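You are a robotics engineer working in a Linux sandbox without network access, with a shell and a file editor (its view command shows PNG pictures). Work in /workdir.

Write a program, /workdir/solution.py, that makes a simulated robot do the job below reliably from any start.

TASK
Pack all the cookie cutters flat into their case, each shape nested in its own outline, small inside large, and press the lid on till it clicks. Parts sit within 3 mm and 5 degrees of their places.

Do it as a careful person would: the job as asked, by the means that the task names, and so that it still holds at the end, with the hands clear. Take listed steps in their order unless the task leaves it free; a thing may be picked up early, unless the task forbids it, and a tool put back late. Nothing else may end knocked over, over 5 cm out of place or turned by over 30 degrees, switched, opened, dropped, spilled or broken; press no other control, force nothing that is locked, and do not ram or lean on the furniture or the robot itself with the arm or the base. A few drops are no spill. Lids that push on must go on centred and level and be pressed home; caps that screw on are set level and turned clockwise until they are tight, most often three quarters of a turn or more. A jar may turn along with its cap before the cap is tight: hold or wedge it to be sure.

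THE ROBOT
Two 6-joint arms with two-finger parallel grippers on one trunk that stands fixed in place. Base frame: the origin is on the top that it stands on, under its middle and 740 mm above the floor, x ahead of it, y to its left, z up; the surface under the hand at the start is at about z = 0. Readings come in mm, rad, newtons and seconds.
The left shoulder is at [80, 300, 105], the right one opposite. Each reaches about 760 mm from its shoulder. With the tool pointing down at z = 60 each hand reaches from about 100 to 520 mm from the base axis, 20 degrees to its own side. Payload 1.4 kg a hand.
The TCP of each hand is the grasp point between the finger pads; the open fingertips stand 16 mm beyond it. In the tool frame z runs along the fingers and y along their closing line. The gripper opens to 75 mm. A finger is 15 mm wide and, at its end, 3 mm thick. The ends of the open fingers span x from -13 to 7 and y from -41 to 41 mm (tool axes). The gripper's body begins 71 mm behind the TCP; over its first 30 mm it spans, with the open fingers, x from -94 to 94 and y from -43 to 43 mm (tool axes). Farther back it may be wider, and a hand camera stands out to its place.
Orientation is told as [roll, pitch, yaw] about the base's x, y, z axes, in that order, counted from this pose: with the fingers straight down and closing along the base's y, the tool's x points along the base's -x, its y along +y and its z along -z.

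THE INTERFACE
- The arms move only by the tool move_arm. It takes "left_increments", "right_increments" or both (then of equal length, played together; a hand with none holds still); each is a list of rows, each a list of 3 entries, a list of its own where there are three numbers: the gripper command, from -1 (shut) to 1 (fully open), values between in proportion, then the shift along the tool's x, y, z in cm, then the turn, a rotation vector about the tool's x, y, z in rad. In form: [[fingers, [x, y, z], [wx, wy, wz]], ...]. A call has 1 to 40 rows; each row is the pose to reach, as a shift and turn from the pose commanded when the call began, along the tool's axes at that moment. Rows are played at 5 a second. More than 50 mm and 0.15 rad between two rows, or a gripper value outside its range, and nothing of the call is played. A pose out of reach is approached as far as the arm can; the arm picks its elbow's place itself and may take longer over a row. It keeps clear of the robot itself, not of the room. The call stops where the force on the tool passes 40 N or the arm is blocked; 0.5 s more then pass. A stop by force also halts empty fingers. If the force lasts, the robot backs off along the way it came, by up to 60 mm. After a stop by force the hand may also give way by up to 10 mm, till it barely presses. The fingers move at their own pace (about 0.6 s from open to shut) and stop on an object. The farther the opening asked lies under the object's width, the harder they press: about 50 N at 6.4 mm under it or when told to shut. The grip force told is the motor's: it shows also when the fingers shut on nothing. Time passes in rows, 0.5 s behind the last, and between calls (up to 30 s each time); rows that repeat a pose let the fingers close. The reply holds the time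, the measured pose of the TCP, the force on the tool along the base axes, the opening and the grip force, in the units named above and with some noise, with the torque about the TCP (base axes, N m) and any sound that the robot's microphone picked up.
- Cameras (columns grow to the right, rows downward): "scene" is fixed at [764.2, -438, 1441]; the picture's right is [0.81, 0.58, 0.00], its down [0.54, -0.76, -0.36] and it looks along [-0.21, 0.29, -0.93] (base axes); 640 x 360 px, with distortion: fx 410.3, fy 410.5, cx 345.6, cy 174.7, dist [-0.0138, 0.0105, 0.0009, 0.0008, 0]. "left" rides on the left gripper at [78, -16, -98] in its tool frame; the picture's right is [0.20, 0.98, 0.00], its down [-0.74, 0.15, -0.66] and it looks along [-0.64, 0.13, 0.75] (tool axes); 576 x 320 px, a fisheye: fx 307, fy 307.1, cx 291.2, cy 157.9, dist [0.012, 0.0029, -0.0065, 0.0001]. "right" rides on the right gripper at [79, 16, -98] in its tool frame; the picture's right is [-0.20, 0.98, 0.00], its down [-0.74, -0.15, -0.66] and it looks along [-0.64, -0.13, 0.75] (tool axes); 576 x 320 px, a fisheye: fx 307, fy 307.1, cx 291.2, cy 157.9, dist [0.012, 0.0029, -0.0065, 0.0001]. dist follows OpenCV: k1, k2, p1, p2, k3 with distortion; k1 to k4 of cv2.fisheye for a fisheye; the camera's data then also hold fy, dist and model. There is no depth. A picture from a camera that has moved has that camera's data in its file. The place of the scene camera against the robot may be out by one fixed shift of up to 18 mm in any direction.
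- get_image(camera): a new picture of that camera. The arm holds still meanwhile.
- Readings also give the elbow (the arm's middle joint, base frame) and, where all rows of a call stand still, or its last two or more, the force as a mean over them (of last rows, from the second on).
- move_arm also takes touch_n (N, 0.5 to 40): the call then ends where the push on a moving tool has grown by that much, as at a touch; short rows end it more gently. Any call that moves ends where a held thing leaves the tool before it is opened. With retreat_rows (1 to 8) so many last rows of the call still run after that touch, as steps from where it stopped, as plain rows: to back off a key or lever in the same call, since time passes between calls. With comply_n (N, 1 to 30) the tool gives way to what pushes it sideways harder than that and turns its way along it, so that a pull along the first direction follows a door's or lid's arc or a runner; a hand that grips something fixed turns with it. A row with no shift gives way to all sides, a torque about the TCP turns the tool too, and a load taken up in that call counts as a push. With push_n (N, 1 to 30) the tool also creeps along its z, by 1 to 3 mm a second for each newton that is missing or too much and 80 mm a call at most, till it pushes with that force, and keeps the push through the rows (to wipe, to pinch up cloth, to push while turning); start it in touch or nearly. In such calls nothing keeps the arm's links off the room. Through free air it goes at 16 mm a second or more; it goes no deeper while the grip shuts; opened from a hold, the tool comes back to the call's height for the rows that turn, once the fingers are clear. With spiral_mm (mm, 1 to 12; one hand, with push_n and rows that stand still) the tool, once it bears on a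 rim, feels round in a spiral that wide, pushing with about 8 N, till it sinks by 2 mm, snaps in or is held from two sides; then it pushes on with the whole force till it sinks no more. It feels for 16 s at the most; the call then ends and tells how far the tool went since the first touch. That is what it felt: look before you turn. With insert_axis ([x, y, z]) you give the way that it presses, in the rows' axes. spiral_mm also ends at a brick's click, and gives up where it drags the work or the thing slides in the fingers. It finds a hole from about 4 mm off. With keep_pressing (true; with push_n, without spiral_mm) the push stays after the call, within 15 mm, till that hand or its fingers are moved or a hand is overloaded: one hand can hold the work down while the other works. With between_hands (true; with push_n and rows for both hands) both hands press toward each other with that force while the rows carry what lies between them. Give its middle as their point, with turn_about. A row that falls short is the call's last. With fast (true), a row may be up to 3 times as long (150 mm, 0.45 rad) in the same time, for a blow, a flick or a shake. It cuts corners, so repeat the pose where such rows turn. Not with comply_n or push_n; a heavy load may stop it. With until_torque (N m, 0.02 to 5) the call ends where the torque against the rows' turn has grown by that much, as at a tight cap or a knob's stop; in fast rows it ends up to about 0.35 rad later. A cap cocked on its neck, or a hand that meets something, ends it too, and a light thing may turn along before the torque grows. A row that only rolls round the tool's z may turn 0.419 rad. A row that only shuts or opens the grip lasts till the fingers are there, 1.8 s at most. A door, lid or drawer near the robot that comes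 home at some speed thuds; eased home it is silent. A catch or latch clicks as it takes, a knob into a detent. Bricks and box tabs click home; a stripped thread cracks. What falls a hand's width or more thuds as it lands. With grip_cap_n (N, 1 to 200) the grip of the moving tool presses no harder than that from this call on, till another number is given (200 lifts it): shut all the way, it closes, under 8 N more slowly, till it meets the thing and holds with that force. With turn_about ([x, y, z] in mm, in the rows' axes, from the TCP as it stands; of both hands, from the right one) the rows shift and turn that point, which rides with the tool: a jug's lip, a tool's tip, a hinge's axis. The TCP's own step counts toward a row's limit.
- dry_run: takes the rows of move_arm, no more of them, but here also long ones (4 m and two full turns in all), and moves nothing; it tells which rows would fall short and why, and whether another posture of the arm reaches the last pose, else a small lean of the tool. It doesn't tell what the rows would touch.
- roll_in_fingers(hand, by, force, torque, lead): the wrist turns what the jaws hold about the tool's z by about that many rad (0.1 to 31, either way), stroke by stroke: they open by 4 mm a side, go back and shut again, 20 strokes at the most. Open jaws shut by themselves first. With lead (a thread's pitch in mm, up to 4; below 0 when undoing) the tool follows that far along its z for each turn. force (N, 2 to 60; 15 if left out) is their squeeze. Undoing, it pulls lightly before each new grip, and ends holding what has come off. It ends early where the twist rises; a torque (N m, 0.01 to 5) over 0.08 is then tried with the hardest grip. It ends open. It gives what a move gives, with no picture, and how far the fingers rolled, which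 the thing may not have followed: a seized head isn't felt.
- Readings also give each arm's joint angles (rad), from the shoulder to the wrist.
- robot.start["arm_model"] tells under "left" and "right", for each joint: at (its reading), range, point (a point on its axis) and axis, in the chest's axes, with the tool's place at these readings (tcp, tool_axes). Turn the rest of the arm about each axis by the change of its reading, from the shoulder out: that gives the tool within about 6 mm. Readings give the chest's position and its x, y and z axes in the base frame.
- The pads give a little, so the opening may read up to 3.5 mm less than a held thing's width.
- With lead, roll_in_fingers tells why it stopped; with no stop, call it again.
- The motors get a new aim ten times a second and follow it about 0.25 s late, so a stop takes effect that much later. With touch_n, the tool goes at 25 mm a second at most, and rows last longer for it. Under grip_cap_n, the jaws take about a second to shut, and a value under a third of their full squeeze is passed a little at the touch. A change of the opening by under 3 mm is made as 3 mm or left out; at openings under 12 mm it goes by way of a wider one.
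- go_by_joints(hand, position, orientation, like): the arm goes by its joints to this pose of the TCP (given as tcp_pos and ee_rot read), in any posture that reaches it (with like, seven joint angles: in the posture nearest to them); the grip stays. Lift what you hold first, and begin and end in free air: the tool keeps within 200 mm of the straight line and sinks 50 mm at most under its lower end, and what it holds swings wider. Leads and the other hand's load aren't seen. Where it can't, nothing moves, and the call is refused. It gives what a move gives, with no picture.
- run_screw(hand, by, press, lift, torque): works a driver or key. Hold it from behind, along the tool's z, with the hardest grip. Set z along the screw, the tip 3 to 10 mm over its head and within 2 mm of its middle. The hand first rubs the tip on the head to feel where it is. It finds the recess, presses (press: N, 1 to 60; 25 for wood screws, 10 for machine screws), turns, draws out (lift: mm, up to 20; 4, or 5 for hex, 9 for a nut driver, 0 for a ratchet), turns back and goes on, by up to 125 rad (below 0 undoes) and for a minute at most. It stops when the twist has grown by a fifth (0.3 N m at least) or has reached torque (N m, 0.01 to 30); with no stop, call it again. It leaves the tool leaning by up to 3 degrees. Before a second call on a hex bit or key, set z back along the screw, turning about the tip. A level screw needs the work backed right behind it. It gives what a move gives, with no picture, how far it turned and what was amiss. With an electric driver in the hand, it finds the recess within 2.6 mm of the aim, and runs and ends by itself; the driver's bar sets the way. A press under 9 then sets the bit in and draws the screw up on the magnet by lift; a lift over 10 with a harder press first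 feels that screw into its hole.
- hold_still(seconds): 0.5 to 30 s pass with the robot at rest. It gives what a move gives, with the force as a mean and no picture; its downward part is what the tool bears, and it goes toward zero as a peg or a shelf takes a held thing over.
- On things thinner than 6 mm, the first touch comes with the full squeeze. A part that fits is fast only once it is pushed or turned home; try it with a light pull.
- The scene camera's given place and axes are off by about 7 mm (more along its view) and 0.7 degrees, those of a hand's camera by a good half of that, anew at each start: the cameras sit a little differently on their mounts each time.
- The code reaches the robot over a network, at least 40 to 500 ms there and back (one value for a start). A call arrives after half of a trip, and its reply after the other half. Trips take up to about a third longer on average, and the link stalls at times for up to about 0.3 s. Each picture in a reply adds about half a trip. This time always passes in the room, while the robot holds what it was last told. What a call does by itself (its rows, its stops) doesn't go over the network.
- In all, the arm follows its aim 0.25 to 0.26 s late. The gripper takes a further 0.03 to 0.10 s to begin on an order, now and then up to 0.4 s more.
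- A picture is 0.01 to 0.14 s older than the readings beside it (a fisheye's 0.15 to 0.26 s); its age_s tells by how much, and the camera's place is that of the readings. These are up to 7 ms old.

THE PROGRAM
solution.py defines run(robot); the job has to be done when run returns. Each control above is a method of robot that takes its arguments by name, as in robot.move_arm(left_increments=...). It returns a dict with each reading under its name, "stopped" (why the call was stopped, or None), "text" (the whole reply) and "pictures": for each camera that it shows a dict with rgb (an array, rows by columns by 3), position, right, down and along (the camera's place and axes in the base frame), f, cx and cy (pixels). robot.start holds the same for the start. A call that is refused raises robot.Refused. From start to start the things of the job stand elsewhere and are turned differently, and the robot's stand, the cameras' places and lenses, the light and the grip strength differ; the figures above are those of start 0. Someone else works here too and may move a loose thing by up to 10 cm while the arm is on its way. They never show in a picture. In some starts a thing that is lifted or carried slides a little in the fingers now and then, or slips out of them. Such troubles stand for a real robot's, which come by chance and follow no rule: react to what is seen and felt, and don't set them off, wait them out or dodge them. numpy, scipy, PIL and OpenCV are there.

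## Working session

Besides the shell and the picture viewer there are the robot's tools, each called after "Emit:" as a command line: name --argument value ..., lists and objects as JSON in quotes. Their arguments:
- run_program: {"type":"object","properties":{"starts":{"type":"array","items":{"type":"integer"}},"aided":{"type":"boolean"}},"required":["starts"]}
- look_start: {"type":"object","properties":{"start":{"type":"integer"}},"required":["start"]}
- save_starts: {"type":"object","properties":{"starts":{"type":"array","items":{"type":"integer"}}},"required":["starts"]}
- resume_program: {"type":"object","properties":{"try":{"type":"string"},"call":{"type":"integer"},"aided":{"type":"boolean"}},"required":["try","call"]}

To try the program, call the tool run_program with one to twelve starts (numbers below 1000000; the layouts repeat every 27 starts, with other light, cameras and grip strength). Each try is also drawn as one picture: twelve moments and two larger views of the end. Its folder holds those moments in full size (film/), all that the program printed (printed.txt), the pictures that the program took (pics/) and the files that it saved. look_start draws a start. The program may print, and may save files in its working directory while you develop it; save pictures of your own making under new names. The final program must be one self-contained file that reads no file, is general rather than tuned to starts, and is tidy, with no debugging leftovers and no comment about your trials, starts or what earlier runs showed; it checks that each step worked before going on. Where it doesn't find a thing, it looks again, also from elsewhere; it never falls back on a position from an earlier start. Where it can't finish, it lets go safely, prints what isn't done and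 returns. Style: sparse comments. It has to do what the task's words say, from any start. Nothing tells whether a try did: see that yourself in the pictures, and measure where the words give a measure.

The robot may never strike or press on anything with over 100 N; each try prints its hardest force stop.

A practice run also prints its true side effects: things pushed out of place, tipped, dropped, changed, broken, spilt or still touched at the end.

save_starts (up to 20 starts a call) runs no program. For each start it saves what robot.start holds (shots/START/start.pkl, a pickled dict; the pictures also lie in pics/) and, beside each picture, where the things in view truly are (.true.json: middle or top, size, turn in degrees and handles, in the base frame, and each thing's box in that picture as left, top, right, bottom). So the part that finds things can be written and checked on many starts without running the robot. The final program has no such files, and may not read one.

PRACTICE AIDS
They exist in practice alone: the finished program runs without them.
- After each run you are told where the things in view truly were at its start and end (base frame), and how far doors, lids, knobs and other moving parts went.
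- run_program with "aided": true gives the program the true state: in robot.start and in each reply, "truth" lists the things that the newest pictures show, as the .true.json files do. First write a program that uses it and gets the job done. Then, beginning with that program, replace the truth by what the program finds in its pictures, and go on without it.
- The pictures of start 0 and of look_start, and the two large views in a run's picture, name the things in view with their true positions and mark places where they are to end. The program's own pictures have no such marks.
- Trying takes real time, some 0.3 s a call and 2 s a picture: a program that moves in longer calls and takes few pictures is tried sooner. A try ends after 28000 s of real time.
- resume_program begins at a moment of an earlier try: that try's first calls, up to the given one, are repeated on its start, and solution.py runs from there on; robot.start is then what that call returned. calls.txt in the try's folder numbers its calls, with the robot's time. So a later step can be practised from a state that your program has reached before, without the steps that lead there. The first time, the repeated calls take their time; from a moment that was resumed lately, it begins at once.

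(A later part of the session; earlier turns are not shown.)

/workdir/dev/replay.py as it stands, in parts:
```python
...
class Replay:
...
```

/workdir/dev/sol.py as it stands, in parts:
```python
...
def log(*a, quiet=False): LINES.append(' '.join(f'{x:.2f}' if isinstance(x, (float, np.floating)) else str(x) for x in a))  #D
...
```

Emit:
run_program --starts '[24,3,22]' --aided true

```text
start 24: the program ran to its end; ended at 614 s after 466 calls; force stops 0; side effects: cc heart medium is still touched; picture: runs/012_start24/film.png
truly, at the start (base frame, mm): large star cutter middle [621.0, -307.0, 11.0], turned -180.0 degrees; medium star cutter middle [135.0, -499.0, 11.0], turned 20.0 degrees; small star cutter middle [235.0, -124.0, 11.0], turned 144.0 degrees; large heart cutter middle [426.0, -193.0, 11.0], turned -104.0 degrees; medium heart cutter middle [525.0, -469.0, 11.0], turned 101.0 degrees; small heart cutter middle [344.0, 29.0, 11.0], turned -8.0 degrees; large round cutter middle [152.0, -48.0, 11.0], turned -153.0 degrees; medium round cutter middle [449.0, -357.0, 11.0], turned -75.0 degrees; small round cutter middle [33.0, -461.0, 11.0], turned -99.0 degrees; tiny round cutter middle [443.0, -564.0, 11.0], turned -22.0 degrees; large square cutter middle [332.0, -78.0, 11.0], turned -125.0 degrees; medium square cutter middle [419.0, -650.0, 11.0], turned 94.0 degrees; small square cutter middle [428.0, -482.0, 11.0], turned -41.0 degrees; cutter case lid middle [-115.0, -159.0, 21.0], turned 165.0 degrees; cookie cutter case middle [269.0, -297.0, 18.0], turned 135.0 degrees
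truly, at the end (base frame, mm): large star cutter middle [621.0, -307.0, 11.0], turned -180.0 degrees; medium star cutter middle [268.0, -363.0, 19.0], turned 135.0 degrees; small star cutter middle [268.0, -359.0, 19.0], turned 63.0 degrees; large heart cutter middle [426.0, -193.0, 11.0], turned -104.0 degrees; medium heart cutter middle [203.0, -297.0, 52.0], turned 135.0 degrees; small heart cutter middle [203.0, -298.0, 42.0], turned 135.0 degrees; large round cutter middle [152.0, -48.0, 11.0], turned -153.0 degrees; medium round cutter middle [333.0, -296.0, 19.0], turned -154.0 degrees; small round cutter middle [333.0, -297.0, 19.0], turned 94.0 degrees; tiny round cutter middle [332.0, -297.0, 19.0], turned 114.0 degrees; large square cutter middle [332.0, -78.0, 11.0], turned -125.0 degrees; medium square cutter middle [419.0, -650.0, 11.0], turned 94.0 degrees; small square cutter middle [269.0, -233.0, 19.0], turned -136.0 degrees; cutter case lid middle [-115.0, -159.0, 21.0], turned 165.0 degrees; cookie cutter case middle [269.0, -297.0, 18.0], turned 135.0 degrees
Trying again: the small blue cutter is not where it seemed to be.
Trying again: the medium heart cutter could not be lined up.
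Trying again: the medium heart cutter could not be lined up.
Trying again: the medium heart cutter could not be lined up.
Trying again: the medium heart cutter could not be lined up.
Trying again: the medium heart cutter could not be lined up.
Trying again: the small heart cutter does not show in its pocket.
Trying again: the small heart cutter does not show in its pocket.
ne 1517, in insert
    self.pass_rim(seat, True, HEIGHT)
    ~~~~~~~~~~~~~^^^^^^^^^^^^^^^^^^^^
  File "solution.py", line 1496, in pass_rim
    goal = raised(self.line_up(seat, over_nest, rim + 3.5), -7.5)
                  ~~~~~~~~~~~~^^^^^^^^^^^^^^^^^^^^^^^^^^^^
  File "solution.py", line 1479, in line_up
    goal = raised(self.see_pocket(seat, over_nest), height)
                  ~~~~~~~~~~~~~~~^^^^^^^^^^^^^^^^^
  File "solution.py", line 1463, in see_pocket
    raise Trouble(f'the {inner} does not show in its pocket')
<run_path>.Trouble: the small heart cutter does not show in its pocket

calls 466 real 1081

start 3: the program ran to its end; ended at 659 s after 457 calls; force stops 0; side effects: none; picture: runs/012_start3/film.png
truly, at the start (base frame, mm): large star cutter middle [362.0, 130.0, 11.0], turned 155.0 degrees; medium star cutter middle [127.0, -39.0, 11.0], turned -95.0 degrees; small star cutter middle [327.0, -364.0, 11.0], turned 94.0 degrees; large heart cutter middle [425.0, -616.0, 11.0], turned -151.0 degrees; medium heart cutter middle [245.0, -151.0, 11.0], turned -132.0 degrees; small heart cutter middle [498.0, -462.0, 11.0], turned -113.0 degrees; large round cutter middle [788.0, -521.0, 11.0], turned 0.0 degrees; medium round cutter middle [206.0, -248.0, 11.0], turned -38.0 degrees; small round cutter middle [753.0, -373.0, 11.0], turned -32.0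 degrees; tiny round cutter middle [228.0, -63.0, 11.0], turned -61.0 degrees; large square cutter middle [278.0, -294.0, 11.0], turned 119.0 degrees; medium square cutter middle [425.0, 10.0, 11.0], turned -146.0 degrees; small square cutter middle [485.0, -52.0, 11.0], turned -9.0 degrees; cutter case lid middle [807.0, -121.0, 21.0], turned 89.0 degrees; cookie cutter case middle [438.0, -198.0, 18.0], turned -45.0 degrees
truly, at the end (base frame, mm): large star cutter middle [362.0, 130.0, 11.0], turned 155.0 degrees; medium star cutter middle [438.0, -136.0, 19.0], turned 170.0 degrees; small star cutter middle [438.0, -132.0, 19.0], turned 27.0 degrees; large heart cutter middle [503.0, -199.0, 19.0], turned -45.0 degrees; medium heart cutter middle [503.0, -198.0, 19.0], turned -45.0 degrees; small heart cutter middle [504.0, -197.0, 19.0], turned -44.0 degrees; large round cutter middle [788.0, -521.0, 11.0], turned 0.0 degrees; medium round cutter middle [376.0, -198.0, 19.0], turned -75.0 degrees; small round cutter middle [376.0, -198.0, 19.0], turned -73.0 degrees; tiny round cutter middle [374.0, -198.0, 19.0], turned -109.0 degrees; large square cutter middle [439.0, -261.0, 19.0], turned 45.0 degrees; medium square cutter middle [439.0, -263.0, 19.0], turned -136.0 degrees; small square cutter middle [438.0, -262.0, 19.0], turned -136.0 degrees; cutter case lid middle [807.0, -121.0, 21.0], turned 89.0 degrees; cookie cutter case middle [438.0, -198.0, 18.0], turned -45.0 degrees
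Trying again: the small star cutter is not on its seat.
Trying again: the large heart cutter is not on its seat.
Trying again: there is no clear way to the large heart cutter.
Trying again: there is no clear way to the large heart cutter.
Trying again: there is no clear way to the large heart cutter.
Trying again: there is no clear way to the large heart cutter.
Trying again: there is no clear way to the large heart cutter.
Trying again: there is no clear way to the large heart cutter.
py", line 1629, in dev_main
    P.prepare(); P.pack_cutters()
                 ~~~~~~~~~~~~~~^^
  File "solution.py", line 1591, in pack_cutters
    self.pack_one(level)
    ~~~~~~~~~~~~~^^^^^^^
  File "solution.py", line 1569, in pack_one
    self.pick(cutter, plan.picks(cutter, cutter.place) or plan.pinches(cutter), self.see_again)
    ~~~~~~~~~^^^^^^^^^^^^^^^^^^^^^^^^^^^^^^^^^^^^^^^^^^^^^^^^^^^^^^^^^^^^^^^^^^^^^^^^^^^^^^^^^^
  File "solution.py", line 1377, in pick
    raise Trouble(f'there is no clear way to the {thing}')
<run_path>.Trouble: there is no clear way to the large heart cutter

calls 457 real 967

start 22: the program ran to its end; ended at 68 s after 36 calls; force stops 3, the hardest at 40 N; side effects: cc round tiny is still touched; picture: runs/012_start22/film.png
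truly, at the start (base frame, mm): large star cutter middle [447.0, 402.0, 11.0], turned -68.0 degrees; medium star cutter middle [810.0, 399.0, 11.0], turned -127.0 degrees; small star cutter middle [329.0, 562.0, 11.0], turned 144.0 degrees; large heart cutter middle [259.0, 48.0, 11.0], turned -115.0 degrees; medium heart cutter middle [294.0, 465.0, 11.0], turned -93.0 degrees; small heart cutter middle [140.0, 77.0, 11.0], turned 127.0 degrees; large round cutter middle [113.0, -78.0, 11.0], turned 87.0 degrees; medium round cutter middle [468.0, 70.0, 11.0], turned 104.0 degrees; small round cutter middle [227.0, 273.0, 11.0], turned 154.0 degrees; tiny round cutter middle [626.0, 355.0, 11.0], turned -177.0 degrees; large square cutter middle [188.0, 170.0, 11.0], turned -68.0 degrees; medium square cutter middle [605.0, 223.0, 11.0], turned 62.0 degrees; small square cutter middle [273.0, 367.0, 11.0], turned 180.0 degrees; cutter case lid middle [388.0, -206.0, 21.0], turned 71.0 degrees; cookie cutter case middle [368.0, 198.0, 18.0], turned -135.0 degrees
truly, at the end (base frame, mm): large star cutter middle [447.0, 402.0, 11.0], turned -68.0 degrees; medium star cutter middle [810.0, 399.0, 11.0], turned -127.0 degrees; small star cutter middle [329.0, 562.0, 11.0], turned 144.0 degrees; large heart cutter middle [259.0, 48.0, 11.0], turned -115.0 degrees; medium heart cutter middle [294.0, 465.0, 11.0], turned -93.0 degrees; small heart cutter middle [140.0, 77.0, 11.0], turned 127.0 degrees; large round cutter middle [113.0, -78.0, 11.0], turned 87.0 degrees; medium round cutter middle [468.0, 70.0, 11.0], turned 104.0 degrees; small round cutter middle [227.0, 273.0, 11.0], turned 154.0 degrees; tiny round cutter middle [632.0, 336.0, 14.0], turned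 147.0 degrees; large square cutter middle [188.0, 170.0, 11.0], turned -68.0 degrees; medium square cutter middle [605.0, 223.0, 11.0], turned 62.0 degrees; small square cutter middle [273.0, 367.0, 11.0], turned 180.0 degrees; cutter case lid middle [388.0, -206.0, 21.0], turned 71.0 degrees; cookie cutter case middle [368.0, 198.0, 18.0], turned -135.0 degrees
Trying again: the arm was stopped.
Trying again: the tiny round cutter is not where it was.
Trying again: the arm was stopped.
  File "solution.py", line 1620, in run
    try: dev_main(Spy(robot))
         ~~~~~~~~^^^^^^^^^^^^
  File "solution.py", line 1629, in dev_main
    P.prepare(); P.pack_cutters()
                 ~~~~~~~~~~~~~~^^
  File "solution.py", line 1598, in pack_cutters
    self.recover()
    ~~~~~~~~~~~~^^
  File "solution.py", line 1583, in recover
    self.climb()
    ~~~~~~~~~~^^
  File "solution.py", line 1214, in climb
    self.move(path, step=18)
    ~~~~~~~~~^^^^^^^^^^^^^^^
  File "solution.py", line 1209, in move
    raise Trouble('the arm was stopped')
<run_path>.Trouble: the arm was stopped

calls 36 real 76
```

```bash
cd /workdir; cat runs/012_start22/log.txt | cut -c1-330 | tail -42
```

```text
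follow [ 1.3 91.3 12.3 -8.8 27.5 -1.3] [ 0 -1  1 -1  0  0]
Traceback (most recent call last):
  File "solution.py", line 1591, in pack_cutters
    self.pack_one(level)
    ~~~~~~~~~~~~~^^^^^^^
  File "solution.py", line 1569, in pack_one
    self.pick(cutter, plan.picks(cutter, cutter.place) or plan.pinches(cutter), self.see_again)
    ~~~~~~~~~^^^^^^^^^^^^^^^^^^^^^^^^^^^^^^^^^^^^^^^^^^^^^^^^^^^^^^^^^^^^^^^^^^^^^^^^^^^^^^^^^^
  File "solution.py", line 1395, in pick
    self.take(thing, grip)
    ~~~~~~~~~^^^^^^^^^^^^^
  File "solution.py", line 1358, in take
    self.climb()
    ~~~~~~~~~~^^
  File "solution.py", line 1214, in climb
    self.move(path, step=18)
    ~~~~~~~~~^^^^^^^^^^^^^^^
  File "solution.py", line 1209, in move
    raise Trouble('the arm was stopped')
<run_path>.Trouble: the arm was stopped

During handling of the above exception, another exception occurred:

Traceback (most recent call last):
  File "solution.py", line 1620, in run
    try: dev_main(Spy(robot))
         ~~~~~~~~^^^^^^^^^^^^
  File "solution.py", line 1629, in dev_main
    P.prepare(); P.pack_cutters()
                 ~~~~~~~~~~~~~~^^
  File "solution.py", line 1598, in pack_cutters
    self.recover()
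    ~~~~~~~~~~~~^^
  File "solution.py", line 1583, in recover
    self.climb()
    ~~~~~~~~~~^^
  File "solution.py", line 1214, in climb
    self.move(path, step=18)
    ~~~~~~~~~^^^^^^^^^^^^^^^
  File "solution.py", line 1209, in move
    raise Trouble('the arm was stopped')
<run_path>.Trouble: the arm was stopped
```

View /workdir/runs/012_start22/film.png

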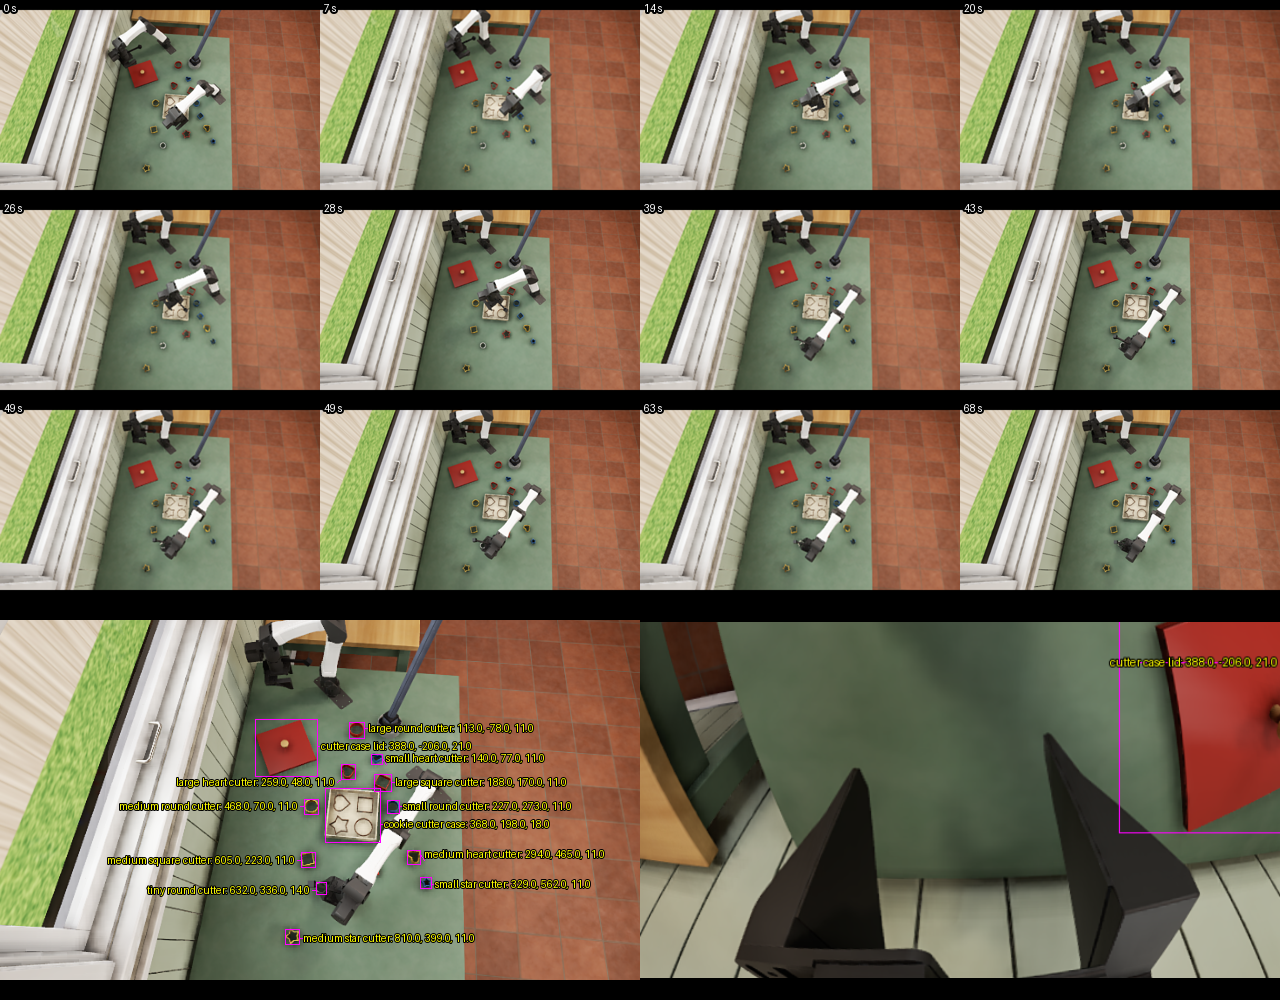

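```bash
cd /workdir; head -52 runs/012_start22/log.txt | cut -c1-420 | tail -40; cd dev; python3 - <<'E'
from replay import *
R=Replay('012_start22')
for k,e in enumerate(R.L):
    if k>=14 and e['call']!='get_image' and 'r' in e and 'left_force' in e['r']:
        r=e['r']; print(k+1,e['call'],r['left_tcp_pos'],r['left_force'],r['left_joint angles'],r['stopped'])
E
```

```text
tips False [ 0.1 -0.1 -1.7]
case 0.80 366 [ 3.3  0.9  2.5 10.   8.7  0.1]
follow [ 6.3  0.9 -7.7  6.8 -0.5  4.2] [-1  1 -1  1 -1  1]
#14 left
tips False [-1.2 -3.  -0.7]
case 0.82 422 [ 1.   0.4 -1.1 -0.7  0.3 -2.5]
#15 scene
survey 0 0 0 0 1 1 1 1 2 2 2 3 2 [-14.5   7. ]
follow [ 4.  -7.6 -2.2 -1.3  1.   4.2] [ 1  1 -1  1  1 -1]
#17 left
tips False [-1.  -3.3 -0.9]
spot 3 [597.5 367. ] [('round', 0.93, 66)]
pick tiny round cutter [607.2 347.5  -0.1] cost 2.69 q [  248.4  1112.8   559.2  1263.3   248.4 -1879.4]
STOP time_s: 39.0
left_tcp_pos: [642.8, 360.5, 61.1]
left_ee_rot: [-0.321, 0.282, 1.836]
left_force: [4.0, 2.2, 0.1]
left_wrist_torque: [-0.06, 0.1, -0.07]
left_finger_gap: 55.0
left_grasp_force: 0.1
left_joint angles: [-0.25, 1.075, 0.0, 0.579, 1.15, 1.307, 1.677]
left_elbow: [304.0, 362.0, 231.0]
right_tcp_pos: [200.0, -398.0, 111.2]
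right_ee_rot: [-0.007, 0.002, -0.602]
right_force: [0.0, 0.6, 0.1]

follow [  -0.9   24.2   19.9 -113.1   14.9  202.5] [ 1 -1  1 -1  1 -1]
TROUBLE the arm was stopped
follow [ 1.3  1.1 -0.5  3.8  1.9 -1.9] [ 0 -1  1 -1  0  1]
#21 scene
survey 0 0 0 0 1 1 1 1 2 2 2 2 3ro [-9.6 -2.7]
pick tiny round cutter [607.2 347.5  -0.1] cost 2.69 q [  248.4  1112.8   559.2  1263.3   248.4 -1879.4]
follow [  0.4  14.9  -0.1 -28.9  -0.6  -0.8] [ 0 -1  1 -1 -1 -1]
#23 left
tips True [-0.9 -3.4  2.8]
again 0.15 15 [  0.2   0.5   0.5 -44.4  39.4  70.7]
again 0.96 98 [ 10.5   1.    2.8 -11.   -9.    4.1]
TROUBLE the tiny round cutter is not where it was
follow [ 0.   3.1 -4.  -4.2  1.2  0.4] [ 0 -1  1 -1  0  0]
#25 scene
16 move_arm [549.5, 386.6, 100.8] [-3.2, -1.0, -0.4] [-0.162, 0.756, 0.0, 0.885, 1.126, 1.599, -0.033] None
18 move_arm [642.8, 360.5, 61.1] [4.0, 2.2, 0.1] [-0.25, 1.075, 0.0, 0.579, 1.15, 1.307, 1.677] stopped in row 18 (left hand): the force on the tool passed its limit at 40 N (the readings are from after the stop); the commanded pose is now the measured one
19 go_by_joints [642.6, 361.1, 50.5] [2.7, 0.5, -1.3] [-0.251, 1.089, 0.0, 0.59, 1.141, 1.306, 1.693] None
20 move_arm [643.7, 360.0, 89.6] [7.9, 2.4, 0.4] [-0.25, 1.025, 0.0, 0.579, 1.154, 1.306, 1.679] None
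22 move_arm [636.8, 363.4, 67.3] [8.7, 3.7, 1.5] [-0.25, 1.066, 0.0, 0.559, 1.234, 1.323, 1.88] None
24 move_arm [638.9, 364.1, 84.5] [6.2, 2.4, 0.3] [-0.25, 1.038, 0.0, 0.555, 1.23, 1.321, 1.88] None
26 move_arm [638.3, 367.2, 73.4] [8.3, 3.4, 0.7] [-0.293, 1.023, 0.0, 0.675, 1.129, 1.175, 1.868] None
28 move_arm [626.4, 363.9, 29.2] [10.6, 3.4, 1.2] [-0.297, 1.107, 0.0, 0.665, 1.171, 1.166, 1.817] None
30 move_arm [631.5, 344.2, 32.7] [-3.3, -1.4, -1.3] [-0.269, 1.11, 0.0, 0.665, 1.155, 1.131, 1.82] None
31 move_arm [636.8, 344.9, 42.9] [-6.1, -2.4, -1.0] [-0.267, 1.101, 0.0, 0.642, 1.15, 1.136, 1.82] None
32 move_arm [633.9, 345.8, 36.2] [4.5, 1.2, 1.5] [-0.265, 1.108, 0.0, 0.644, 1.162, 1.154, 1.826] None
33 move_arm [634.7, 346.4, 38.9] [4.9, 1.0, 1.4] [-0.267, 1.11, 0.0, 0.634, 1.168, 1.154, 1.824] None
34 move_arm [639.3, 347.2, 37.6] [-3.4, -1.0, -3.1] [-0.269, 1.152, 0.0, 0.564, 1.192, 1.138, 1.824] stopped in row 6 (left hand): the force on the tool passed its limit at 40 N (the readings are from after the stop); the commanded pose is now the measured one
35 go_by_joints [644.6, 348.9, 51.9] [-9.2, -2.9, -0.5] [-0.269, 1.126, 0.0, 0.569, 1.168, 1.138, 1.826] None
36 move_arm [638.8, 344.9, 36.1] [8.5, 3.1, 0.1] [-0.272, 1.154, 0.0, 0.576, 1.183, 1.11, 1.826] stopped in row 4 (left hand): the force on the tool passed its limit at 40 N (the readings are from after the stop); the commanded pose is now the measured one
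```

```bash
cd /workdir; grep -v '^nudge\|^follow\|^#\|^case\|^held\|^steady\|^again\|^survey\|^at grasp' runs/012_start3/log.txt | cut -c1-150 | sed 's/  */ /g' | head -215
```

```text
tips False [0. 0. 0.]
tips False [0. 0. 0.6]
tips False [-1.3 -4.9 0.9]
tips True [-3.8 -5.8 2.8]
spot 3 [227.7 -72.1] [('round', 0.99, 98)]
pick tiny round cutter [229.7 -64.7 0.3] cost 0.89 q [ 842.9 257.2 1936. 961.1 -2.6 852.6]
take tiny round cutter 39.22 37.80
line up 8.50 [-0. -0.5 27.7 0.3 13.4 -0. ] 17.36
line up 8.50 [-0.5 0.4 -0.5 -9.7 8.7 -0. ] 1.27
passed 5.00 [ -0.7 -0. 2.2 -24. 14.4 0.1]
CHECK tiny round cutter 0.82 [-0.7 -0.5 -0.8 1. 10.8 -5.1] 0.39
 inner [0.8]
spot 2 [ 326.7 -369.1] [('star', 0.91, 88), ('star', 0.91, 88), ('star', 0.91, 88)]
pick small star cutter [ 332.3 -366.8 -1.6] cost 0.95 q [-153. 244.2 1966.6 947.2 -2. -494.1]
take small star cutter 34.02 34.30
line up 8.50 [-2.3 -1.1 27.2 2.4 9. -3.3] 17.64
line up 8.50 [-0.6 -0.1 1.4 -3. 1.5 -9.3] 1.50
line up 8.50 [ 0.3 0.1 1.3 -3.4 -3.4 -2.1] 0.98
passed 5.00 [ 0.1 0.2 2. -15.2 2.7 -11.8]
CHECK small star cutter 0.98 [ 0.5 -0.5 -2.4 -8.2 14.1 -13.3] 0.83
TROUBLE the small star cutter is not on its seat
pick small star cutter [ 440.6 -138.5 5.6] cost 1.33 q [ 346.3 750.7 1159.8 1249.4 -8.8 570.3]
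take small star cutter 34.02 33.90
line up 8.50 [ 0.3 -0.2 23.5 -2.6 4.5 -3.9] 14.72
line up 8.50 [ 0.3 -0.2 1.1 -7.9 4.8 -3.3] 1.04
passed 5.00 [ 0.8 1. -0.5 -20.4 9. -7.6]
CHECK small star cutter 0.85 [ 0.4 0.8 -1.9 -11. 12. -7.4] 0.70
 inner [0.9]
spot 2 [ 505.7 -468.2] [('heart', 0.91, 93), ('heart', 0.91, 93), ('heart', 0.9, 92), ('heart', 0.27, 29), ('heart', 0.41, 40), ('heart', 0.41, 41)]
pick small heart cutter [ 500.2 -464.1 -0.3] cost 1.78 q [-362.7 881.4 937.2 1226.4 111.5 866.3]
take small heart cutter 37.76 36.80
line up 8.50 [ -2.9 -1.9 21.8 -16.8 -0.5 4.2] 15.05
line up 8.50 [ 0.9 0.1 0.6 -3.9 -9.4 0.5] 1.72
line up 8.50 [ 0.4 0.2 0.5 -3.4 -6.7 1. ] 0.84
passed 5.00 [ -0.2 -0.1 -0.5 -12.4 7.6 -6.5]
CHECK small heart cutter 0.81 [ -0.4 0. -0.9 -7.7 5. -12.2] 0.33
 inner [0.4]
spot 2 [486.7 -53.4] [('square', 0.68, 93), ('square', 0.67, 92), ('square', 0.41, 56), ('round', 0.2, 20), ('square', 0.21, 28), ('square', 0.24, 32)
spot 2 [486.7 -53.4] [('square', 0.86, 103), ('square', 0.86, 103), ('square', 0.85, 102), ('square', 0.68, 91), ('round', 0.26, 24), ('square', 0.15,
pick small square cutter [486.4 -53.6 0.1] cost 2.00 q [ 548.9 1011.7 691.4 1343. -119.1 -813.5]
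take small square cutter 37.00 36.40
line up 8.50 [-0.8 0.8 23.8 2.8 18.7 6.1] 15.01
line up 8.50 [ 0.7 -0.1 0.5 4. -6. -0.7] 1.30
passed 5.00 [ -1.3 -1.2 -0.5 -15. 11.2 -16.4]
CHECK small square cutter 0.99 [ -0.8 -1.1 -0.3 3.6 2.3 -15.2] 0.45
 inner [1.3]
spot 2 [ 759.4 -377.6] [('round', 0.93, 76)]
pick small round cutter [ 763.2 -377.5 -0.6] cost 7.62 q [ -77.7 1084. 799. 522.9 -99.2 -1625.4]
take small round cutter 2.00 2.80
aside [ 410.3 -447.8] 1
put down [-0.5 -0.5 0.4 3.7 -4.1 1.3]
pick small round cutter [ 411. -447.6 0. ] cost 0.90 q [-506.6 472.2 1643.9 1035.5 -1.9 1637.5]
take small round cutter 46.28 45.10
 nest 3 0.81 0.58 52 [-1.2 -0.2 -0.3 -9.4 4. 18.8]
line up 25.50 [ 3.5 2.2 7.2 -1.1 -8.4 -0. ] 8.71
 nest 3 0.70 0.69 40 [-1.4 -0.2 -0.1 -0.4 0.2 44.9]
line up 25.50 [ 0.6 0.6 0. -10.1 0.5 0. ] 1.56
 nest 3 0.67 0.67 39 [-1.3 -0.3 -0.1 -1.7 -1.6 10.6]
line up 25.50 [ 0.2 0.4 0. -10.4 0.8 -0. ] 0.93
 nest 3 0.34 0.36 21 [-1.3 -0.3 -0.1 -2.1 -0. 30.6]
passed 22.00 [ -0.3 -0.7 19.1 -28.4 7.7 17. ]
line up 8.50 [-1.2 -0. 11. 42.2 -6.6 0. ] 7.30
line up 8.50 [ -0. 1.9 -0.5 104.2 -0.6 -0. ] 3.98
line up 8.50 [-0.3 -0.2 -0. 96.7 2.2 0. ] 2.05
line up 8.50 [-0. -0.2 -0. 96.4 3.8 -0. ] 1.97
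line up 8.50 [-0. -0.2 -0. 96.8 3.7 0. ] 1.99
line up 8.50 [-0. -0.2 -0.1 97.1 2.8 -0. ] 1.99
line up 8.50 [-0. -0.2 -0.1 96.7 3.3 0. ] 1.98
passed 5.00 [ 0.4 0.7 2.1 90. 6.8 0. ]
CHECK small round cutter 0.79 [ 0.6 0.9 -1.5 -10.4 -1.4 41.1] 0.62
 nest 3 0.90 0.44 72 [ -0.2 -0.6 -0.4 -8.1 1.9 -41.7]
 inner [0.7 1.1]
spot 1 [124.1 -38.6] [('star', 0.95, 130), ('star', 0.95, 130)]
pick medium star cutter [126.1 -39.8 1.3] cost 0.87 q [1273. 214. 1978.6 957.5 -6.2 467.8]
take medium star cutter 43.92 44.10
 nest 2 0.88 0.71 53 [-0. 0.5 -0.2 1.7 -0.2 1.8]
line up 25.50 [ 3.4 -3.5 12.4 3.7 7.3 -6.2] 11.75
 nest 2 0.71 0.64 32 [-0.1 0.5 -0.2 -3.3 -2.5 1.6]
line up 25.50 [-1.5 1. -1.6 -2.5 21. 3.2] 3.57
 nest 2 0.65 0.63 32 [-0.1 0.4 -0.1 1. 0.5 0.2]
line up 25.50 [-0.2 -0.6 -1.3 -8.5 11. 0.5] 1.49
 nest 2 0.38 0.37 16 [-0.2 0.1 -0. 2.4 -0.4 0.5]
passed 22.00 [ 0.1 -0.3 16.1 -16.8 16.5 13.4]
line up 8.50 [ 0. 0.2 7.5 -16.7 24.7 12.7] 4.76
line up 8.50 [ -0.2 -0.1 -0.3 -30.6 30.7 2.5] 1.00
passed 5.00 [ -0.2 -0. 0.3 -40.7 36.8 2.2]
CHECK medium star cutter 0.98 [ -0.5 0.6 -1.3 0.2 10.3 -17. ] 0.50
 nest 2 0.81 0.61 52 [-0.4 0.4 -0.3 2.8 9.6 0.8]
 inner [0.6 0.8]
spot 1 [ 250.7 -155.6] [('heart', 0.96, 120), ('heart', 0.96, 120), ('heart', 0.4, 50), ('heart', 0.96, 120), ('heart', 0.34, 42)]
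pick medium heart cutter [ 247.4 -153. -0.5] cost 1.04 q [ 562.4 83.3 2151.4 925. -4.8 558.6]
take medium heart cutter 44.76 43.80
 nest 2 0.76 0.71 45 [ -0.8 -0.3 -0.1 -2.1 0.5 -10.7]
line up 25.50 [-1.9 -1. 9.4 -1.8 -2.9 11. ] 6.99
 nest 2 0.58 0.58 30 [ -0.9 -0.3 -0.1 -1.1 1.8 -13.1]
line up 25.50 [ 0.2 -0.4 1.5 -5.7 -10.3 2.1] 1.23
 nest 2 0.43 0.43 24 [-0.8 -0.4 -0.1 -1.2 -0.6 -1.7]
passed 22.00 [ -0.2 -0.7 18.4 -20. -1.7 2.7]
line up 8.50 [ -1. -0.8 9.8 -20. -1.6 -7.4] 6.63
line up 8.50 [ -0.6 -0.2 1. -28.9 4.7 -4.8] 1.42
line up 8.50 [ -0.2 0. 1.1 -30.2 4.4 6.6] 1.01
passed 5.00 [ -0.1 0.2 1. -41.9 9.9 10.7]
CHECK medium heart cutter 0.90 [ -0.2 -0. -0.4 -30.1 19.2 29.9] 0.41
 nest 2 0.69 0.29 51 [ 0.9 0.8 -0. -4.2 -6.6 16.2]
 inner [1.2 1. ]
spot 1 [427.1 12.4] [('square', 0.62, 96), ('square', 0.66, 102), ('round', 0.3, 40)]
spot 1 [427.1 12.4] [('square', 0.98, 157), ('square', 0.98, 157)]
pick medium square cutter [427.4 9.3 0.2] cost 0.95 q [ 613.6 893.6 926.2 1329.2 -1.9 1639.4]
take medium square cutter 44.00 43.40
 nest 2 0.93 0.93 71 [ -0.9 -1. -0.1 1. 2.5 -14.8]
line up 25.50 [-3. -3.2 9.3 7.1 -0.4 8.1] 9.85
 nest 2 0.45 0.46 41 [ -1. -1. 0.1 2.1 0.1 -12.7]
line up 25.50 [ 1. 0.1 0.4 35.8 -4.6 -0.5] 2.11
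 nest 2 0.50 0.49 44 [ -1. -1. 0.1 3.3 0.6 -13.7]
line up 25.50 [-0.1 -0.1 0.4 34.5 -0.7 -2.1] 1.05
 nest 2 0.42 0.42 40 [ -1. -1. 0.1 5.7 1.8 -13.6]
passed 22.00 [-0.9 0.8 16.4 51.2 16.6 -7.4]
line up 8.50 [ -2. 1.7 7.8 54.3 19.9 -23.9] 7.07
line up 8.50 [-0.6 0.1 -1.2 59.6 22.1 -6.2] 1.89
line up 8.50 [ -0.2 0. -0.4 57.8 20.9 -11.6] 1.43
passed 5.00 [ -0.2 0.1 2.2 66.1 27.6 -14.3]
CHECK medium square cutter 0.98 [ 0.6 0. 0.9 11.2 -6.5 1552.8] 0.36
 nest 2 0.97 0.66 105 [ -0.1 -0.9 0.2 -9.2 -4.8 -28. ]
 inner [1. 0.6]
spot 1 [ 208.4 -248.6] [('round', 0.97, 130)]
pick medium round cutter [ 210. -251. -0.1] cost 0.90 q [ 257.6 -193.4 2411.9 946.7 -0.4 292.2]
take medium round cutter 53.34 52.10
 nest 2 0.71 0.44 29 [ 0.5 0. -0.2 -1.3 0.1 82.8]
line up 25.50 [-4.4 -1. 6.4 -1.2 13.1 -0. ] 9.05
 nest 2 0.41 0.33 17 [ 0.6 0.5 -0.1 -1.3 -0.5 92. ]
line up 25.50 [ 0.6 -0.3 -0.9 -18.5 6.3 -0. ] 1.37
 nest 2 0.44 0.40 18 [ 0.6 0.4 -0.3 -0.7 -0.4 52.7]
line up 25.50 [ 0.1 0.1 -0.7 -19.3 8.4 -0. ] 0.81
 nest 2 0.42 0.34 17 [ 0.7 0.4 -0.1 -1.3 -0.6 87.7]
passed 22.00 [ 0.8 0.8 19.7 -24.8 14.2 -2.2]
line up 8.50 [ 1.2 0.7 11.2 -23.8 20.1 -0. ] 7.45
line up 8.50 [ 0.2 0.4 1. -50.2 35.4 -0. ] 1.56
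line up 8.50 [ 0.2 0.1 1.1 -50.4 35.3 -0. ] 1.43
passed 5.00 [ 0.2 -0.1 1.4 -58.4 49.4 0. ]
CHECK medium round cutter 0.98 [ 0.5 0.4 -1. -3.3 16.5 219.7] 0.40
 nest 3 0.91 0.88 69 [ 0.1 -0.8 -0.5 -3.3 7.5 -46.7]
 nest 2 0.76 0.53 39 [ 0.5 0.5 -0.3 0.4 7. 32.7]
 inner [0.8 0.7 0.7]
spot 0 [ 271.5 -281.9] [('square', 0.98, 195), ('square', 0.98, 195), ('heart', 0.5, 80), ('heart', 0.55, 84)]
pick large square cutter [ 279.8 -296.6 0. ] cost 0.90 q [ 97.2 35.7 2199.1 922.2 0.7 -354.4]
take large square cutter 51.00 50.40
 nest 1 0.97 1.00 74 [ 0.9 -0.4 0.1 -0.6 0.6 1550.4]
line up 25.50 [-1.2 0.6 12. 5.9 1.8 27.8] 7.99
 nest 1 0.93 0.92 79 [ 1. -0.4 -0. -4.3 5.4 1549.8]
line up 25.50 [ 0.3 0.9 -0.6 -21.2 11.2 6.1] 1.99
 nest 1 0.78 0.80 68 [ 1. -0.3 -0. -0.3 -0.5 1553.4]
line up 25.50 [ -0.3 0. -0.5 -18.2 12.8 4.6] 0.86
 nest 1 0.70 0.52 55 [ 1.1 -0.9 0.2 9.6 -10.5 1546.2]
passed 22.00 [ 0.7 1.4 21.8 -18.2 12.7 19.3]
 nest 1 0.79 0.80 56 [ 1.1 -1.1 0.1 3. -3.9 1540.7]
line up 25.50 [ 0.7 1.5 -3.7 -18.4 13.2 24.7] 4.02
 nest 1 0.81 0.77 64 [ 0.8 -0.9 -0.1 -0.6 -0.1 1554.5]
line up 25.50 [ -0.6 -0.2 -0.5 -28.9 15.3 -16. ] 1.65
 nest 1 0.86 0.86 69 [ 0.8 -0.9 -0. -1.6 0.9 1556.7]
line up 25.50 [ 0.1 0. -0.9 -21.7 14.9 3.1] 0.95
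 nest 1 0.73 0.67 57 [ 1. -1. -0.2 0.3 -2.9 1550.7]
passed 22.00 [ -0.5 -0.6 15.7 -36.5 29.9 3.3]
line up 8.50 [ 0.4 -1.5 7.2 -35.8 29.5 -10.5] 5.45
line up 8.50 [ -0.1 -0.4 -1. -39. 43.9 -1. ] 1.50
line up 8.50 [ 0. -0.1 -0.9 -38.9 44.3 -5.6] 1.37
passed 5.00 [ -0.3 -0.4 2.5 -45.3 52. -4.4]
CHECK large square cutter 0.84 [-0.9 1. 0.7 18.8 22.4 -6.7] 0.51
 nest 2 0.94 0.90 90 [ -0. -0.9 0.1 -5. -8.5 -22.7]
 nest 1 0.98 0.99 95 [ 0.7 -0.7 0.2 -2.9 1.3 1555.5]
 inner [0.9 1. 1.3]
spot 0 [ 430.7 -627.2] [('heart', 0.99, 152), ('heart', 0.99, 152), ('heart', 0.99, 152), ('heart', 0.37, 54), ('heart', 0.43, 65), ('heart', 0.45, 68
pick large heart cutter [ 427.8 -619.5 0.2] cost 1.95 q [-712.3 986.3 742. 1285. -62.6 -387.2]
take large heart cutter 51.76 50.80
 nest 1 0.89 0.76 59 [-0. 0.4 -0.5 -0.5 6.3 23.8]
line up 25.50 [ -0.5 0. 4.7 -19.3 -8.6 -13.2] 3.22
 nest 1 0.70 0.62 37 [ 0.1 0.6 -0.4 -5. -1.4 20.1]
line up 25.50 [ -1. -1.8 -0.7 -30.4 -4.9 10.1] 3.92
 nest 1 0.76 0.62 42 [ 0.1 0.5 -0.4 -4.7 0. 21.9]
line up 25.50 [ -0.2 0.2 -0.8 -23.7 -8.9 1.6] 1.04
 nest 1 0.79 0.65 45 [ 0.1 0.6 -0.5 -5.5 -1.1 17.7]
passed 22.00 [ -0.5 -0.5 16.9 -37.6 -1.1 21.3]
line up 8.50 [ -0.2 0.1 8.4 -38.8 -4.3 40.2] 5.64
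line up 8.50 [ 0.3 -0.3 -0. -54.1 -3.2 6.8] 1.34
passed 5.00 [ -0. 0.3 1. -69.2 5.4 -8.6]
CHECK large heart cutter 0.69 [-0.5 2. -0.3 65.9 32.8 -9.3] 0.84
TROUBLE the large heart cutter is not on its seat
TROUBLE there is no clear way to the large heart cutter
TROUBLE there is no clear way to the large heart cutter
TROUBLE there is no clear way to the large heart cutter
TROUBLE there is no clear way to the large heart cutter
TROUBLE there is no clear way to the large heart cutter
TROUBLE there is no clear way to the large heart cutter
Traceback (most recent call last):
 File "solution.py", line 1620, in run
 try: dev_main(Spy(robot))
 ~~~~~~~~^^^^^^^^^^^^
 File "solution.py", line 1629, in dev_main
 P.prepare(); P.pack_cutters()
 ~~~~~~~~~~~~~~^^
 File "solution.py", line 1591, in pack_cutters
 self.pack_one(level)
 ~~~~~~~~~~~~~^^^^^^^
 File "solution.py", line 1569, in pack_one
 self.pick(cutter, plan.picks(cutter, cutter.place) or plan.pinches(cutter), self.see_again)
 ~~~~~~~~~^^^^^^^^^^^^^^^^^^^^^^^^^^^^^^^^^^^^^^^^^^^^^^^^^^^^^^^^^^^^^^^^^^^^^^^^^^^^^^^^^^
 File "solution.py", line 1377, in pick
 raise Trouble(f'there is no clear way to the {thing}')
<run_path>.Trouble: there is no clear way to the large heart cutter
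```

```bash
cd /workdir; grep -n 'pick medium heart' runs/012_start24/log.txt; awk '/pick medium heart/{f=1} f' runs/012_start24/log.txt | cut -c1-170 | sed 's/  */ /g' | grep -v '^case\|^again' | head -75; grep 'CHECK\|inner' runs/012_start24/log.txt | sed 's/  */ /g'
```

```text
467:pick medium heart cutter [ 534.5 -470.9    0.1] cost 1.48 q [-415.6  972.   796.8 1411.    18.3 1777. ]
pick medium heart cutter [ 534.5 -470.9 0.1] cost 1.48 q [-415.6 972. 796.8 1411. 18.3 1777. ]
follow [ 1.9 -5.4 2.7 5.1 3.5 -0.1] [-1 -1 1 -1 1 1]
#269 right
follow [ 0.9 -9.7 -11.4 9.7 -1.9 -1.7] [-1 -1 1 -1 -1 -1]
#271 right
at grasp [-0.6 -1.4 7.2 -7.6 5. -0. ]
nudge [ 0. 8.4 10. -6.4 2.2 0. ] [ 2. 1.4 15.6 -7.1 3.4 -0.2] [ 0. 21.2 11.1 0. 12.1 0. ]
nudge [ 0. 0. 8.4 -10. 0. 0. ] [ 0.1 -1.6 3.1 -2.8 -0.1 0.1] [0. 0. 8.1 0. 0. 0. ]
nudge [ 0. 0. 8.4 -9.5 0. 0. ] [ -0.3 -1. 15.6 -14.6 0.1 -0. ] [ 0. 0. 10.9 5. 0. 0. ]
nudge [ 0. 0. -3.5 0. -1.8 -3.7] [ 0.8 0.2 0.1 -3.3 -0.1 -2.8] [ 0. 0. 22.2 0. 13.9 17.3]
at grasp [-0.3 0.1 -1.2 -1. 4.5 3. ]
take medium heart cutter 44.76 43.90
follow [ 0. 7.7 4.7 -3.8 2.2 0. ] [ 0 -1 1 -1 0 0]
#278 right
held 0.94 87 [ 0.4 -0.2 1.4 -3.6 -8.3 -1.3]
follow [ 0. 18.4 -4.2 -0.5 4.7 -4.9] [ 1 1 1 -1 1 -1]
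#281 right
held 0.89 83 [ 0.1 -0. 0. -3.1 -2.6 0.1]
 nest 2 0.78 0.75 45 [ 0.2 -0.1 -0.2 -1. 2. -9.5]
line up 25.50 [-1. 0.5 8.2 11.4 -8.4 19.1] 5.55
nudge [ 0. 40. 0. -4.4 -3.9 17. ] [ 1.5 53.9 -1.2 0.4 -3.7 17.1] [ 0. 26.2 0. 0. 16.5 15.4]
nudge [ 0. 0. 0. -6.6 0. 5.1] [-1.5 0.4 -0.4 -8.1 -0.2 3.9] [ 0. 0. 0. 5. 0. 15.3]
nudge [0. 5.4 0. 0. 0. 0. ] [-0.2 11.1 0.2 0.6 -0.3 -0.1] [ 0. 20.2 0. 0. 0. 0. ]
nudge [ 0. -7.5 0. 0. 0. 0. ] [ 0.3 -16.2 -0.2 -0.1 0.3 0.2] [ 0. 23.2 0. 0. 0. 0. ]
nudge [0. 8.7 0. 0. 0. 0. ] [-0.1 12.1 0.1 0.1 -0.1 -0.1] [ 0. 16. 0. 0. 0. 0.]
#287 right
held 0.91 86 [-0. -0. 0.1 -3.5 2.9 2. ]
 nest 2 0.65 0.65 33 [ 0.3 -0.1 -0.1 1.3 -1.5 -12.4]
line up 25.50 [ -0.1 -0.1 0.9 33. -55.1 -2.1] 1.95
nudge [ 0. 0. 0. 0. 0. -2.9] [-0. -0.1 0.1 0. -0.1 -3.7] [ 0. 0. 0. 0. 0. 18.2]
#289 right
held 0.93 87 [-0. 0. -0. 0.3 0.2 0.2]
 nest 2 0.62 0.63 32 [ 0.3 -0.1 -0.2 0.8 -1.1 -12.4]
line up 25.50 [ -0.1 0. 0.8 34.3 -53.5 2.3] 1.90
#290 right
held 0.91 86 [ 0. -0. 0. -0.4 0.4 0.4]
 nest 2 0.63 0.63 33 [ 0.3 -0.1 -0.2 0.8 -1.2 -11.9]
line up 25.50 [ -0.1 0. 0.8 34.1 -52.9 2.7] 1.88
#291 right
held 0.91 86 [ 0. -0. 0. 0.1 -0.2 -0.2]
 nest 2 0.60 0.61 31 [ 0.3 -0.1 -0.2 0.6 -0.8 -12.3]
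line up 25.50 [ -0.1 0. 0.8 33.8 -53.4 2.7] 1.89
#292 right
held 0.91 86 [-0. 0. -0. 0.5 -0.2 -0.3]
 nest 2 0.61 0.61 31 [ 0.2 -0.1 -0.2 0.4 -0.6 -10.1]
line up 25.50 [ -0.1 -0. 0.8 34.2 -53.8 2.4] 1.90
nudge [ 0. 40. 0. -8. 0. 12.5] [ -2.1 40. -0.4 -7.3 -13.2 11.7] [ 0. 13.4 0. 3. 0. 16.4]
nudge [ 0. 16.6 0. -5.5 12.6 0. ] [ 2. 19.7 -1.7 -2.7 7.7 0.3] [ 0. 13.4 0. 3.9 10.2 0. ]
nudge [ 0. 0. 0. -2.7 5.2 -5.4] [-1.8 0.2 0. -2.4 10.8 -5.1] [ 0. 0. 0. 7.6 15.2 17.4]
#296 right
held 0.94 87 [ 0.1 -0.1 0.1 -5.1 -1.9 1.9]
 nest 2 0.69 0.52 37 [ -0.3 -0.8 -0.2 -1.4 1.3 -12.7]
passed 22.00 [ -1.1 0.6 18.8 60.9 -88.4 -7.3]
#297 right
held 0.92 86 [ 0. 0. 0. 0.5 -0.1 0.1]
line up 8.50 [ -0.8 0.4 10.4 56.2 -90.4 -14.9] 7.08
nudge [ 8.7 34.4 0. -8.6 0. 0. ] [ 6.9 38. -1.5 -9.8 0.4 -0.1] [ 5. 11.1 0. 8. 0. 0. ]
nudge [ 0. 25.2 0. -7.1 -1.7 -6.7] [ 1.5 25.6 0. -7.1 -2.2 -8.4] [ 0. 8.4 0. 6.5 16.8 17.7]
nudge [ 0. 5.9 0. -3. 0. 0. ] [-1.3 0.5 0.2 -6.6 -0.5 -0.5] [0. 8.1 0. 6.6 0. 0. ]
nudge [ 0. 9. 0. 0. 1.6 -9.9] [ 0.2 10.6 -0.3 1.1 0.9 -8.3] [ 0. 12.1 0. 0. 9.2 16.1]
nudge [0. 0. 0. 0. 0. 2.8] [ 1.8 -0. 0.1 0.1 -0.2 1.3] [ 0. 0. 0. 0. 0. 17.2]
#303 right
steady 0.68 0.68
line up 8.50 [ 0.3 -0.2 0.3 80. -134. 7.7] 3.20
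nudge [0. 0. 0. 0. 0. 4.3] [-0.5 -0. 0.1 0. -0.2 0.5] [ 0. 0. 0. 0. 0. 18.8]
nudge [0. 0. 0. 0. 1.6 4.8] [-1.2 -0. 0.1 -0.2 1.7 8.4] [ 0. 0. 0. 0. 10.2 22.5]
nudge [ 0. 0. 0. 0. 0. -3.3] [ 1.5 0.1 -0. -0. 0. -1.9] [ 0. 0. 0. 0. 0. 17.8]
#307 right
steady 0.68 0.68
line up 8.50 [ 0.1 -0.2 0.1 80.9 -133.7 0.9] 3.14
#308 right
steady 0.68 0.69
line up 8.50 [ 0.1 -0.2 0.2 80.5 -133.8 1. ] 3.15
#309 right
steady 0.68 0.68
CHECK tiny round cutter 0.84 [-0.6 -0.3 -1.3 5.4 -1.8 -7.3] 0.48
 inner [0.7]
CHECK small star cutter 0.93 [ -0. 0.2 -1.6 -14.5 5.1 2499.5] 0.54
 inner [0.5]
CHECK small square cutter 0.99 [ -0.3 -0.1 -1.5 2.5 -9.6 3120.7] 0.51
 inner [0.7]
CHECK small heart cutter 0.94 [ -0.2 0.3 -1.4 -1.6 -6.6 -20.5] 0.48
 inner [0.7]
CHECK small round cutter 0.79 [ -0.2 -0.6 -0.4 13.5 -27.9 1015. ] 0.34
 inner [0.3 0.6]
CHECK medium round cutter 0.95 [ -0.6 -0.7 -1. -12.8 4.4 2614. ] 0.46
 inner [0.5 1.1 0.9]
CHECK medium star cutter 0.98 [-1.2 -0.5 -0.6 -1.9 -6.7 3.2] 0.47
 inner [0.4 1.3]
 raise Trouble(f'the {inner} does not show in its pocket')
```

```bash
cd /workdir; cat > dev/t20.py <<'E'
import re,sys,numpy as np
np.set_printoptions(precision=1,suppress=True,linewidth=200)
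N=[];F=[]
for run in sys.argv[1:]:
    for l in open(f'/workdir/runs/{run}/log.txt'):
        a=[np.array(x.split(),float) for x in re.findall(r'\[([^\]]*)\]',l)] if l.startswith(('nudge','follow')) else None
        if l.startswith('nudge'): N.append(a)
        if l.startswith('follow'): F.append(a[:2])
N=np.array(N); F=np.array(F); print(len(N),len(F))
for j in range(6):
    w,g,st=N[:,0,j],N[:,1,j],N[:,2,j]; o=[]
    for sg in (1,-1):
        for lo,hi in ((.1,6),(6,12),(12,22),(22,60)):
            k=(w*sg>lo)&(w*sg<=hi); e=(g-w)[k]*sg
            if k.sum()>2: o.append(f'{sg*lo:.0f}:n{k.sum()} {e.mean():.1f}±{e.std():.1f} s{st[k].mean():.0f}')
    print('J',j+1,' | '.join(o),'idle',g[w==0].std().round(1))
for j in range(6):
    print('follow',j+1,[f'{(F[k,0,j]*sg).mean():.1f}±{F[k,0,j].std():.1f}' for sg in (1,-1) for k in [F[:,1,j]==sg]])
E
python3 dev/t20.py 012_start3 012_start24; grep -A1 'line up' runs/012_start3/log.txt | grep -B1 follow | sed 's/  */ /g' | head -20
```

```text
319 164
J 1 6:n4 -0.5±2.9 s4 idle 1.2
J 2 0:n33 -0.7±3.6 s22 | 6:n41 -0.7±5.3 s24 | 12:n53 0.1±5.3 s27 | 22:n37 1.3±4.8 s16 | -0:n16 -1.7±3.5 s31 | -6:n14 2.5±5.7 s33 idle 0.5
J 3 6:n10 -0.3±7.5 s12 | 12:n3 -8.5±3.0 s11 | -0:n8 -2.4±2.5 s23 | -6:n4 -0.8±3.2 s27 idle 2.6
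J 4 0:n37 -0.4±2.5 s11 | 6:n12 0.1±2.3 s13 | -0:n87 -0.4±3.2 s13 | -6:n36 0.1±3.6 s9 | -12:n6 4.3±2.2 s8 idle 0.9
J 5 0:n61 0.2±4.2 s22 | 6:n6 -0.2±3.3 s21 | -0:n45 -0.6±1.4 s14 | -6:n8 1.3±1.0 s15 idle 1.1
J 6 0:n37 -0.4±1.9 s20 | 6:n32 0.1±1.8 s18 | 12:n16 0.0±2.4 s18 | 22:n6 -0.8±2.6 s16 | -0:n32 -0.4±1.5 s18 | -6:n36 -0.0±1.9 s17 | -12:n9 1.1±1.6 s17 idle 0.6
follow 1 ['-0.5±3.3', '-1.2±3.7']
follow 2 ['0.7±7.0', '0.0±7.3']
follow 3 ['-0.6±5.9', '1.8±8.9']
follow 4 ['0.3±5.1', '-0.1±5.4']
follow 5 ['1.2±3.4', '0.4±3.1']
follow 6 ['-0.9±3.8', '0.3±3.2']
line up 8.50 [-0. -0.5 27.7 0.3 13.4 -0. ] 17.36
follow [-3.9 0.1 -0.9 -0. -2.8 -2.4] [ 1 1 1 -1 1 1]
--
line up 8.50 [-2.3 -1.1 27.2 2.4 9. -3.3] 17.64
follow [-0.7 -6.8 0.2 -2.3 -1.1 1.1] [ 0 1 1 -1 1 -1]
--
line up 8.50 [ 0.3 -0.2 23.5 -2.6 4.5 -3.9] 14.72
follow [-1.2 2.6 -4.1 -1.3 -2.3 1.3] [ 1 -1 1 -1 1 0]
--
line up 8.50 [ -2.9 -1.9 21.8 -16.8 -0.5 4.2] 15.05
follow [ 4.7 0.7 -1.5 2. 2.4 1.1] [-1 -1 1 -1 -1 0]
--
line up 8.50 [-0.8 0.8 23.8 2.8 18.7 6.1] 15.01
follow [-3.9 5.5 3.1 -6.7 -6.6 -0.3] [ 1 1 1 -1 1 1]
--
line up 25.50 [ 3.4 -3.5 12.4 3.7 7.3 -6.2] 11.75
follow [-5.6 -2.1 -2.6 1.3 -1.5 -1.3] [ 1 1 1 -1 1 1]
```

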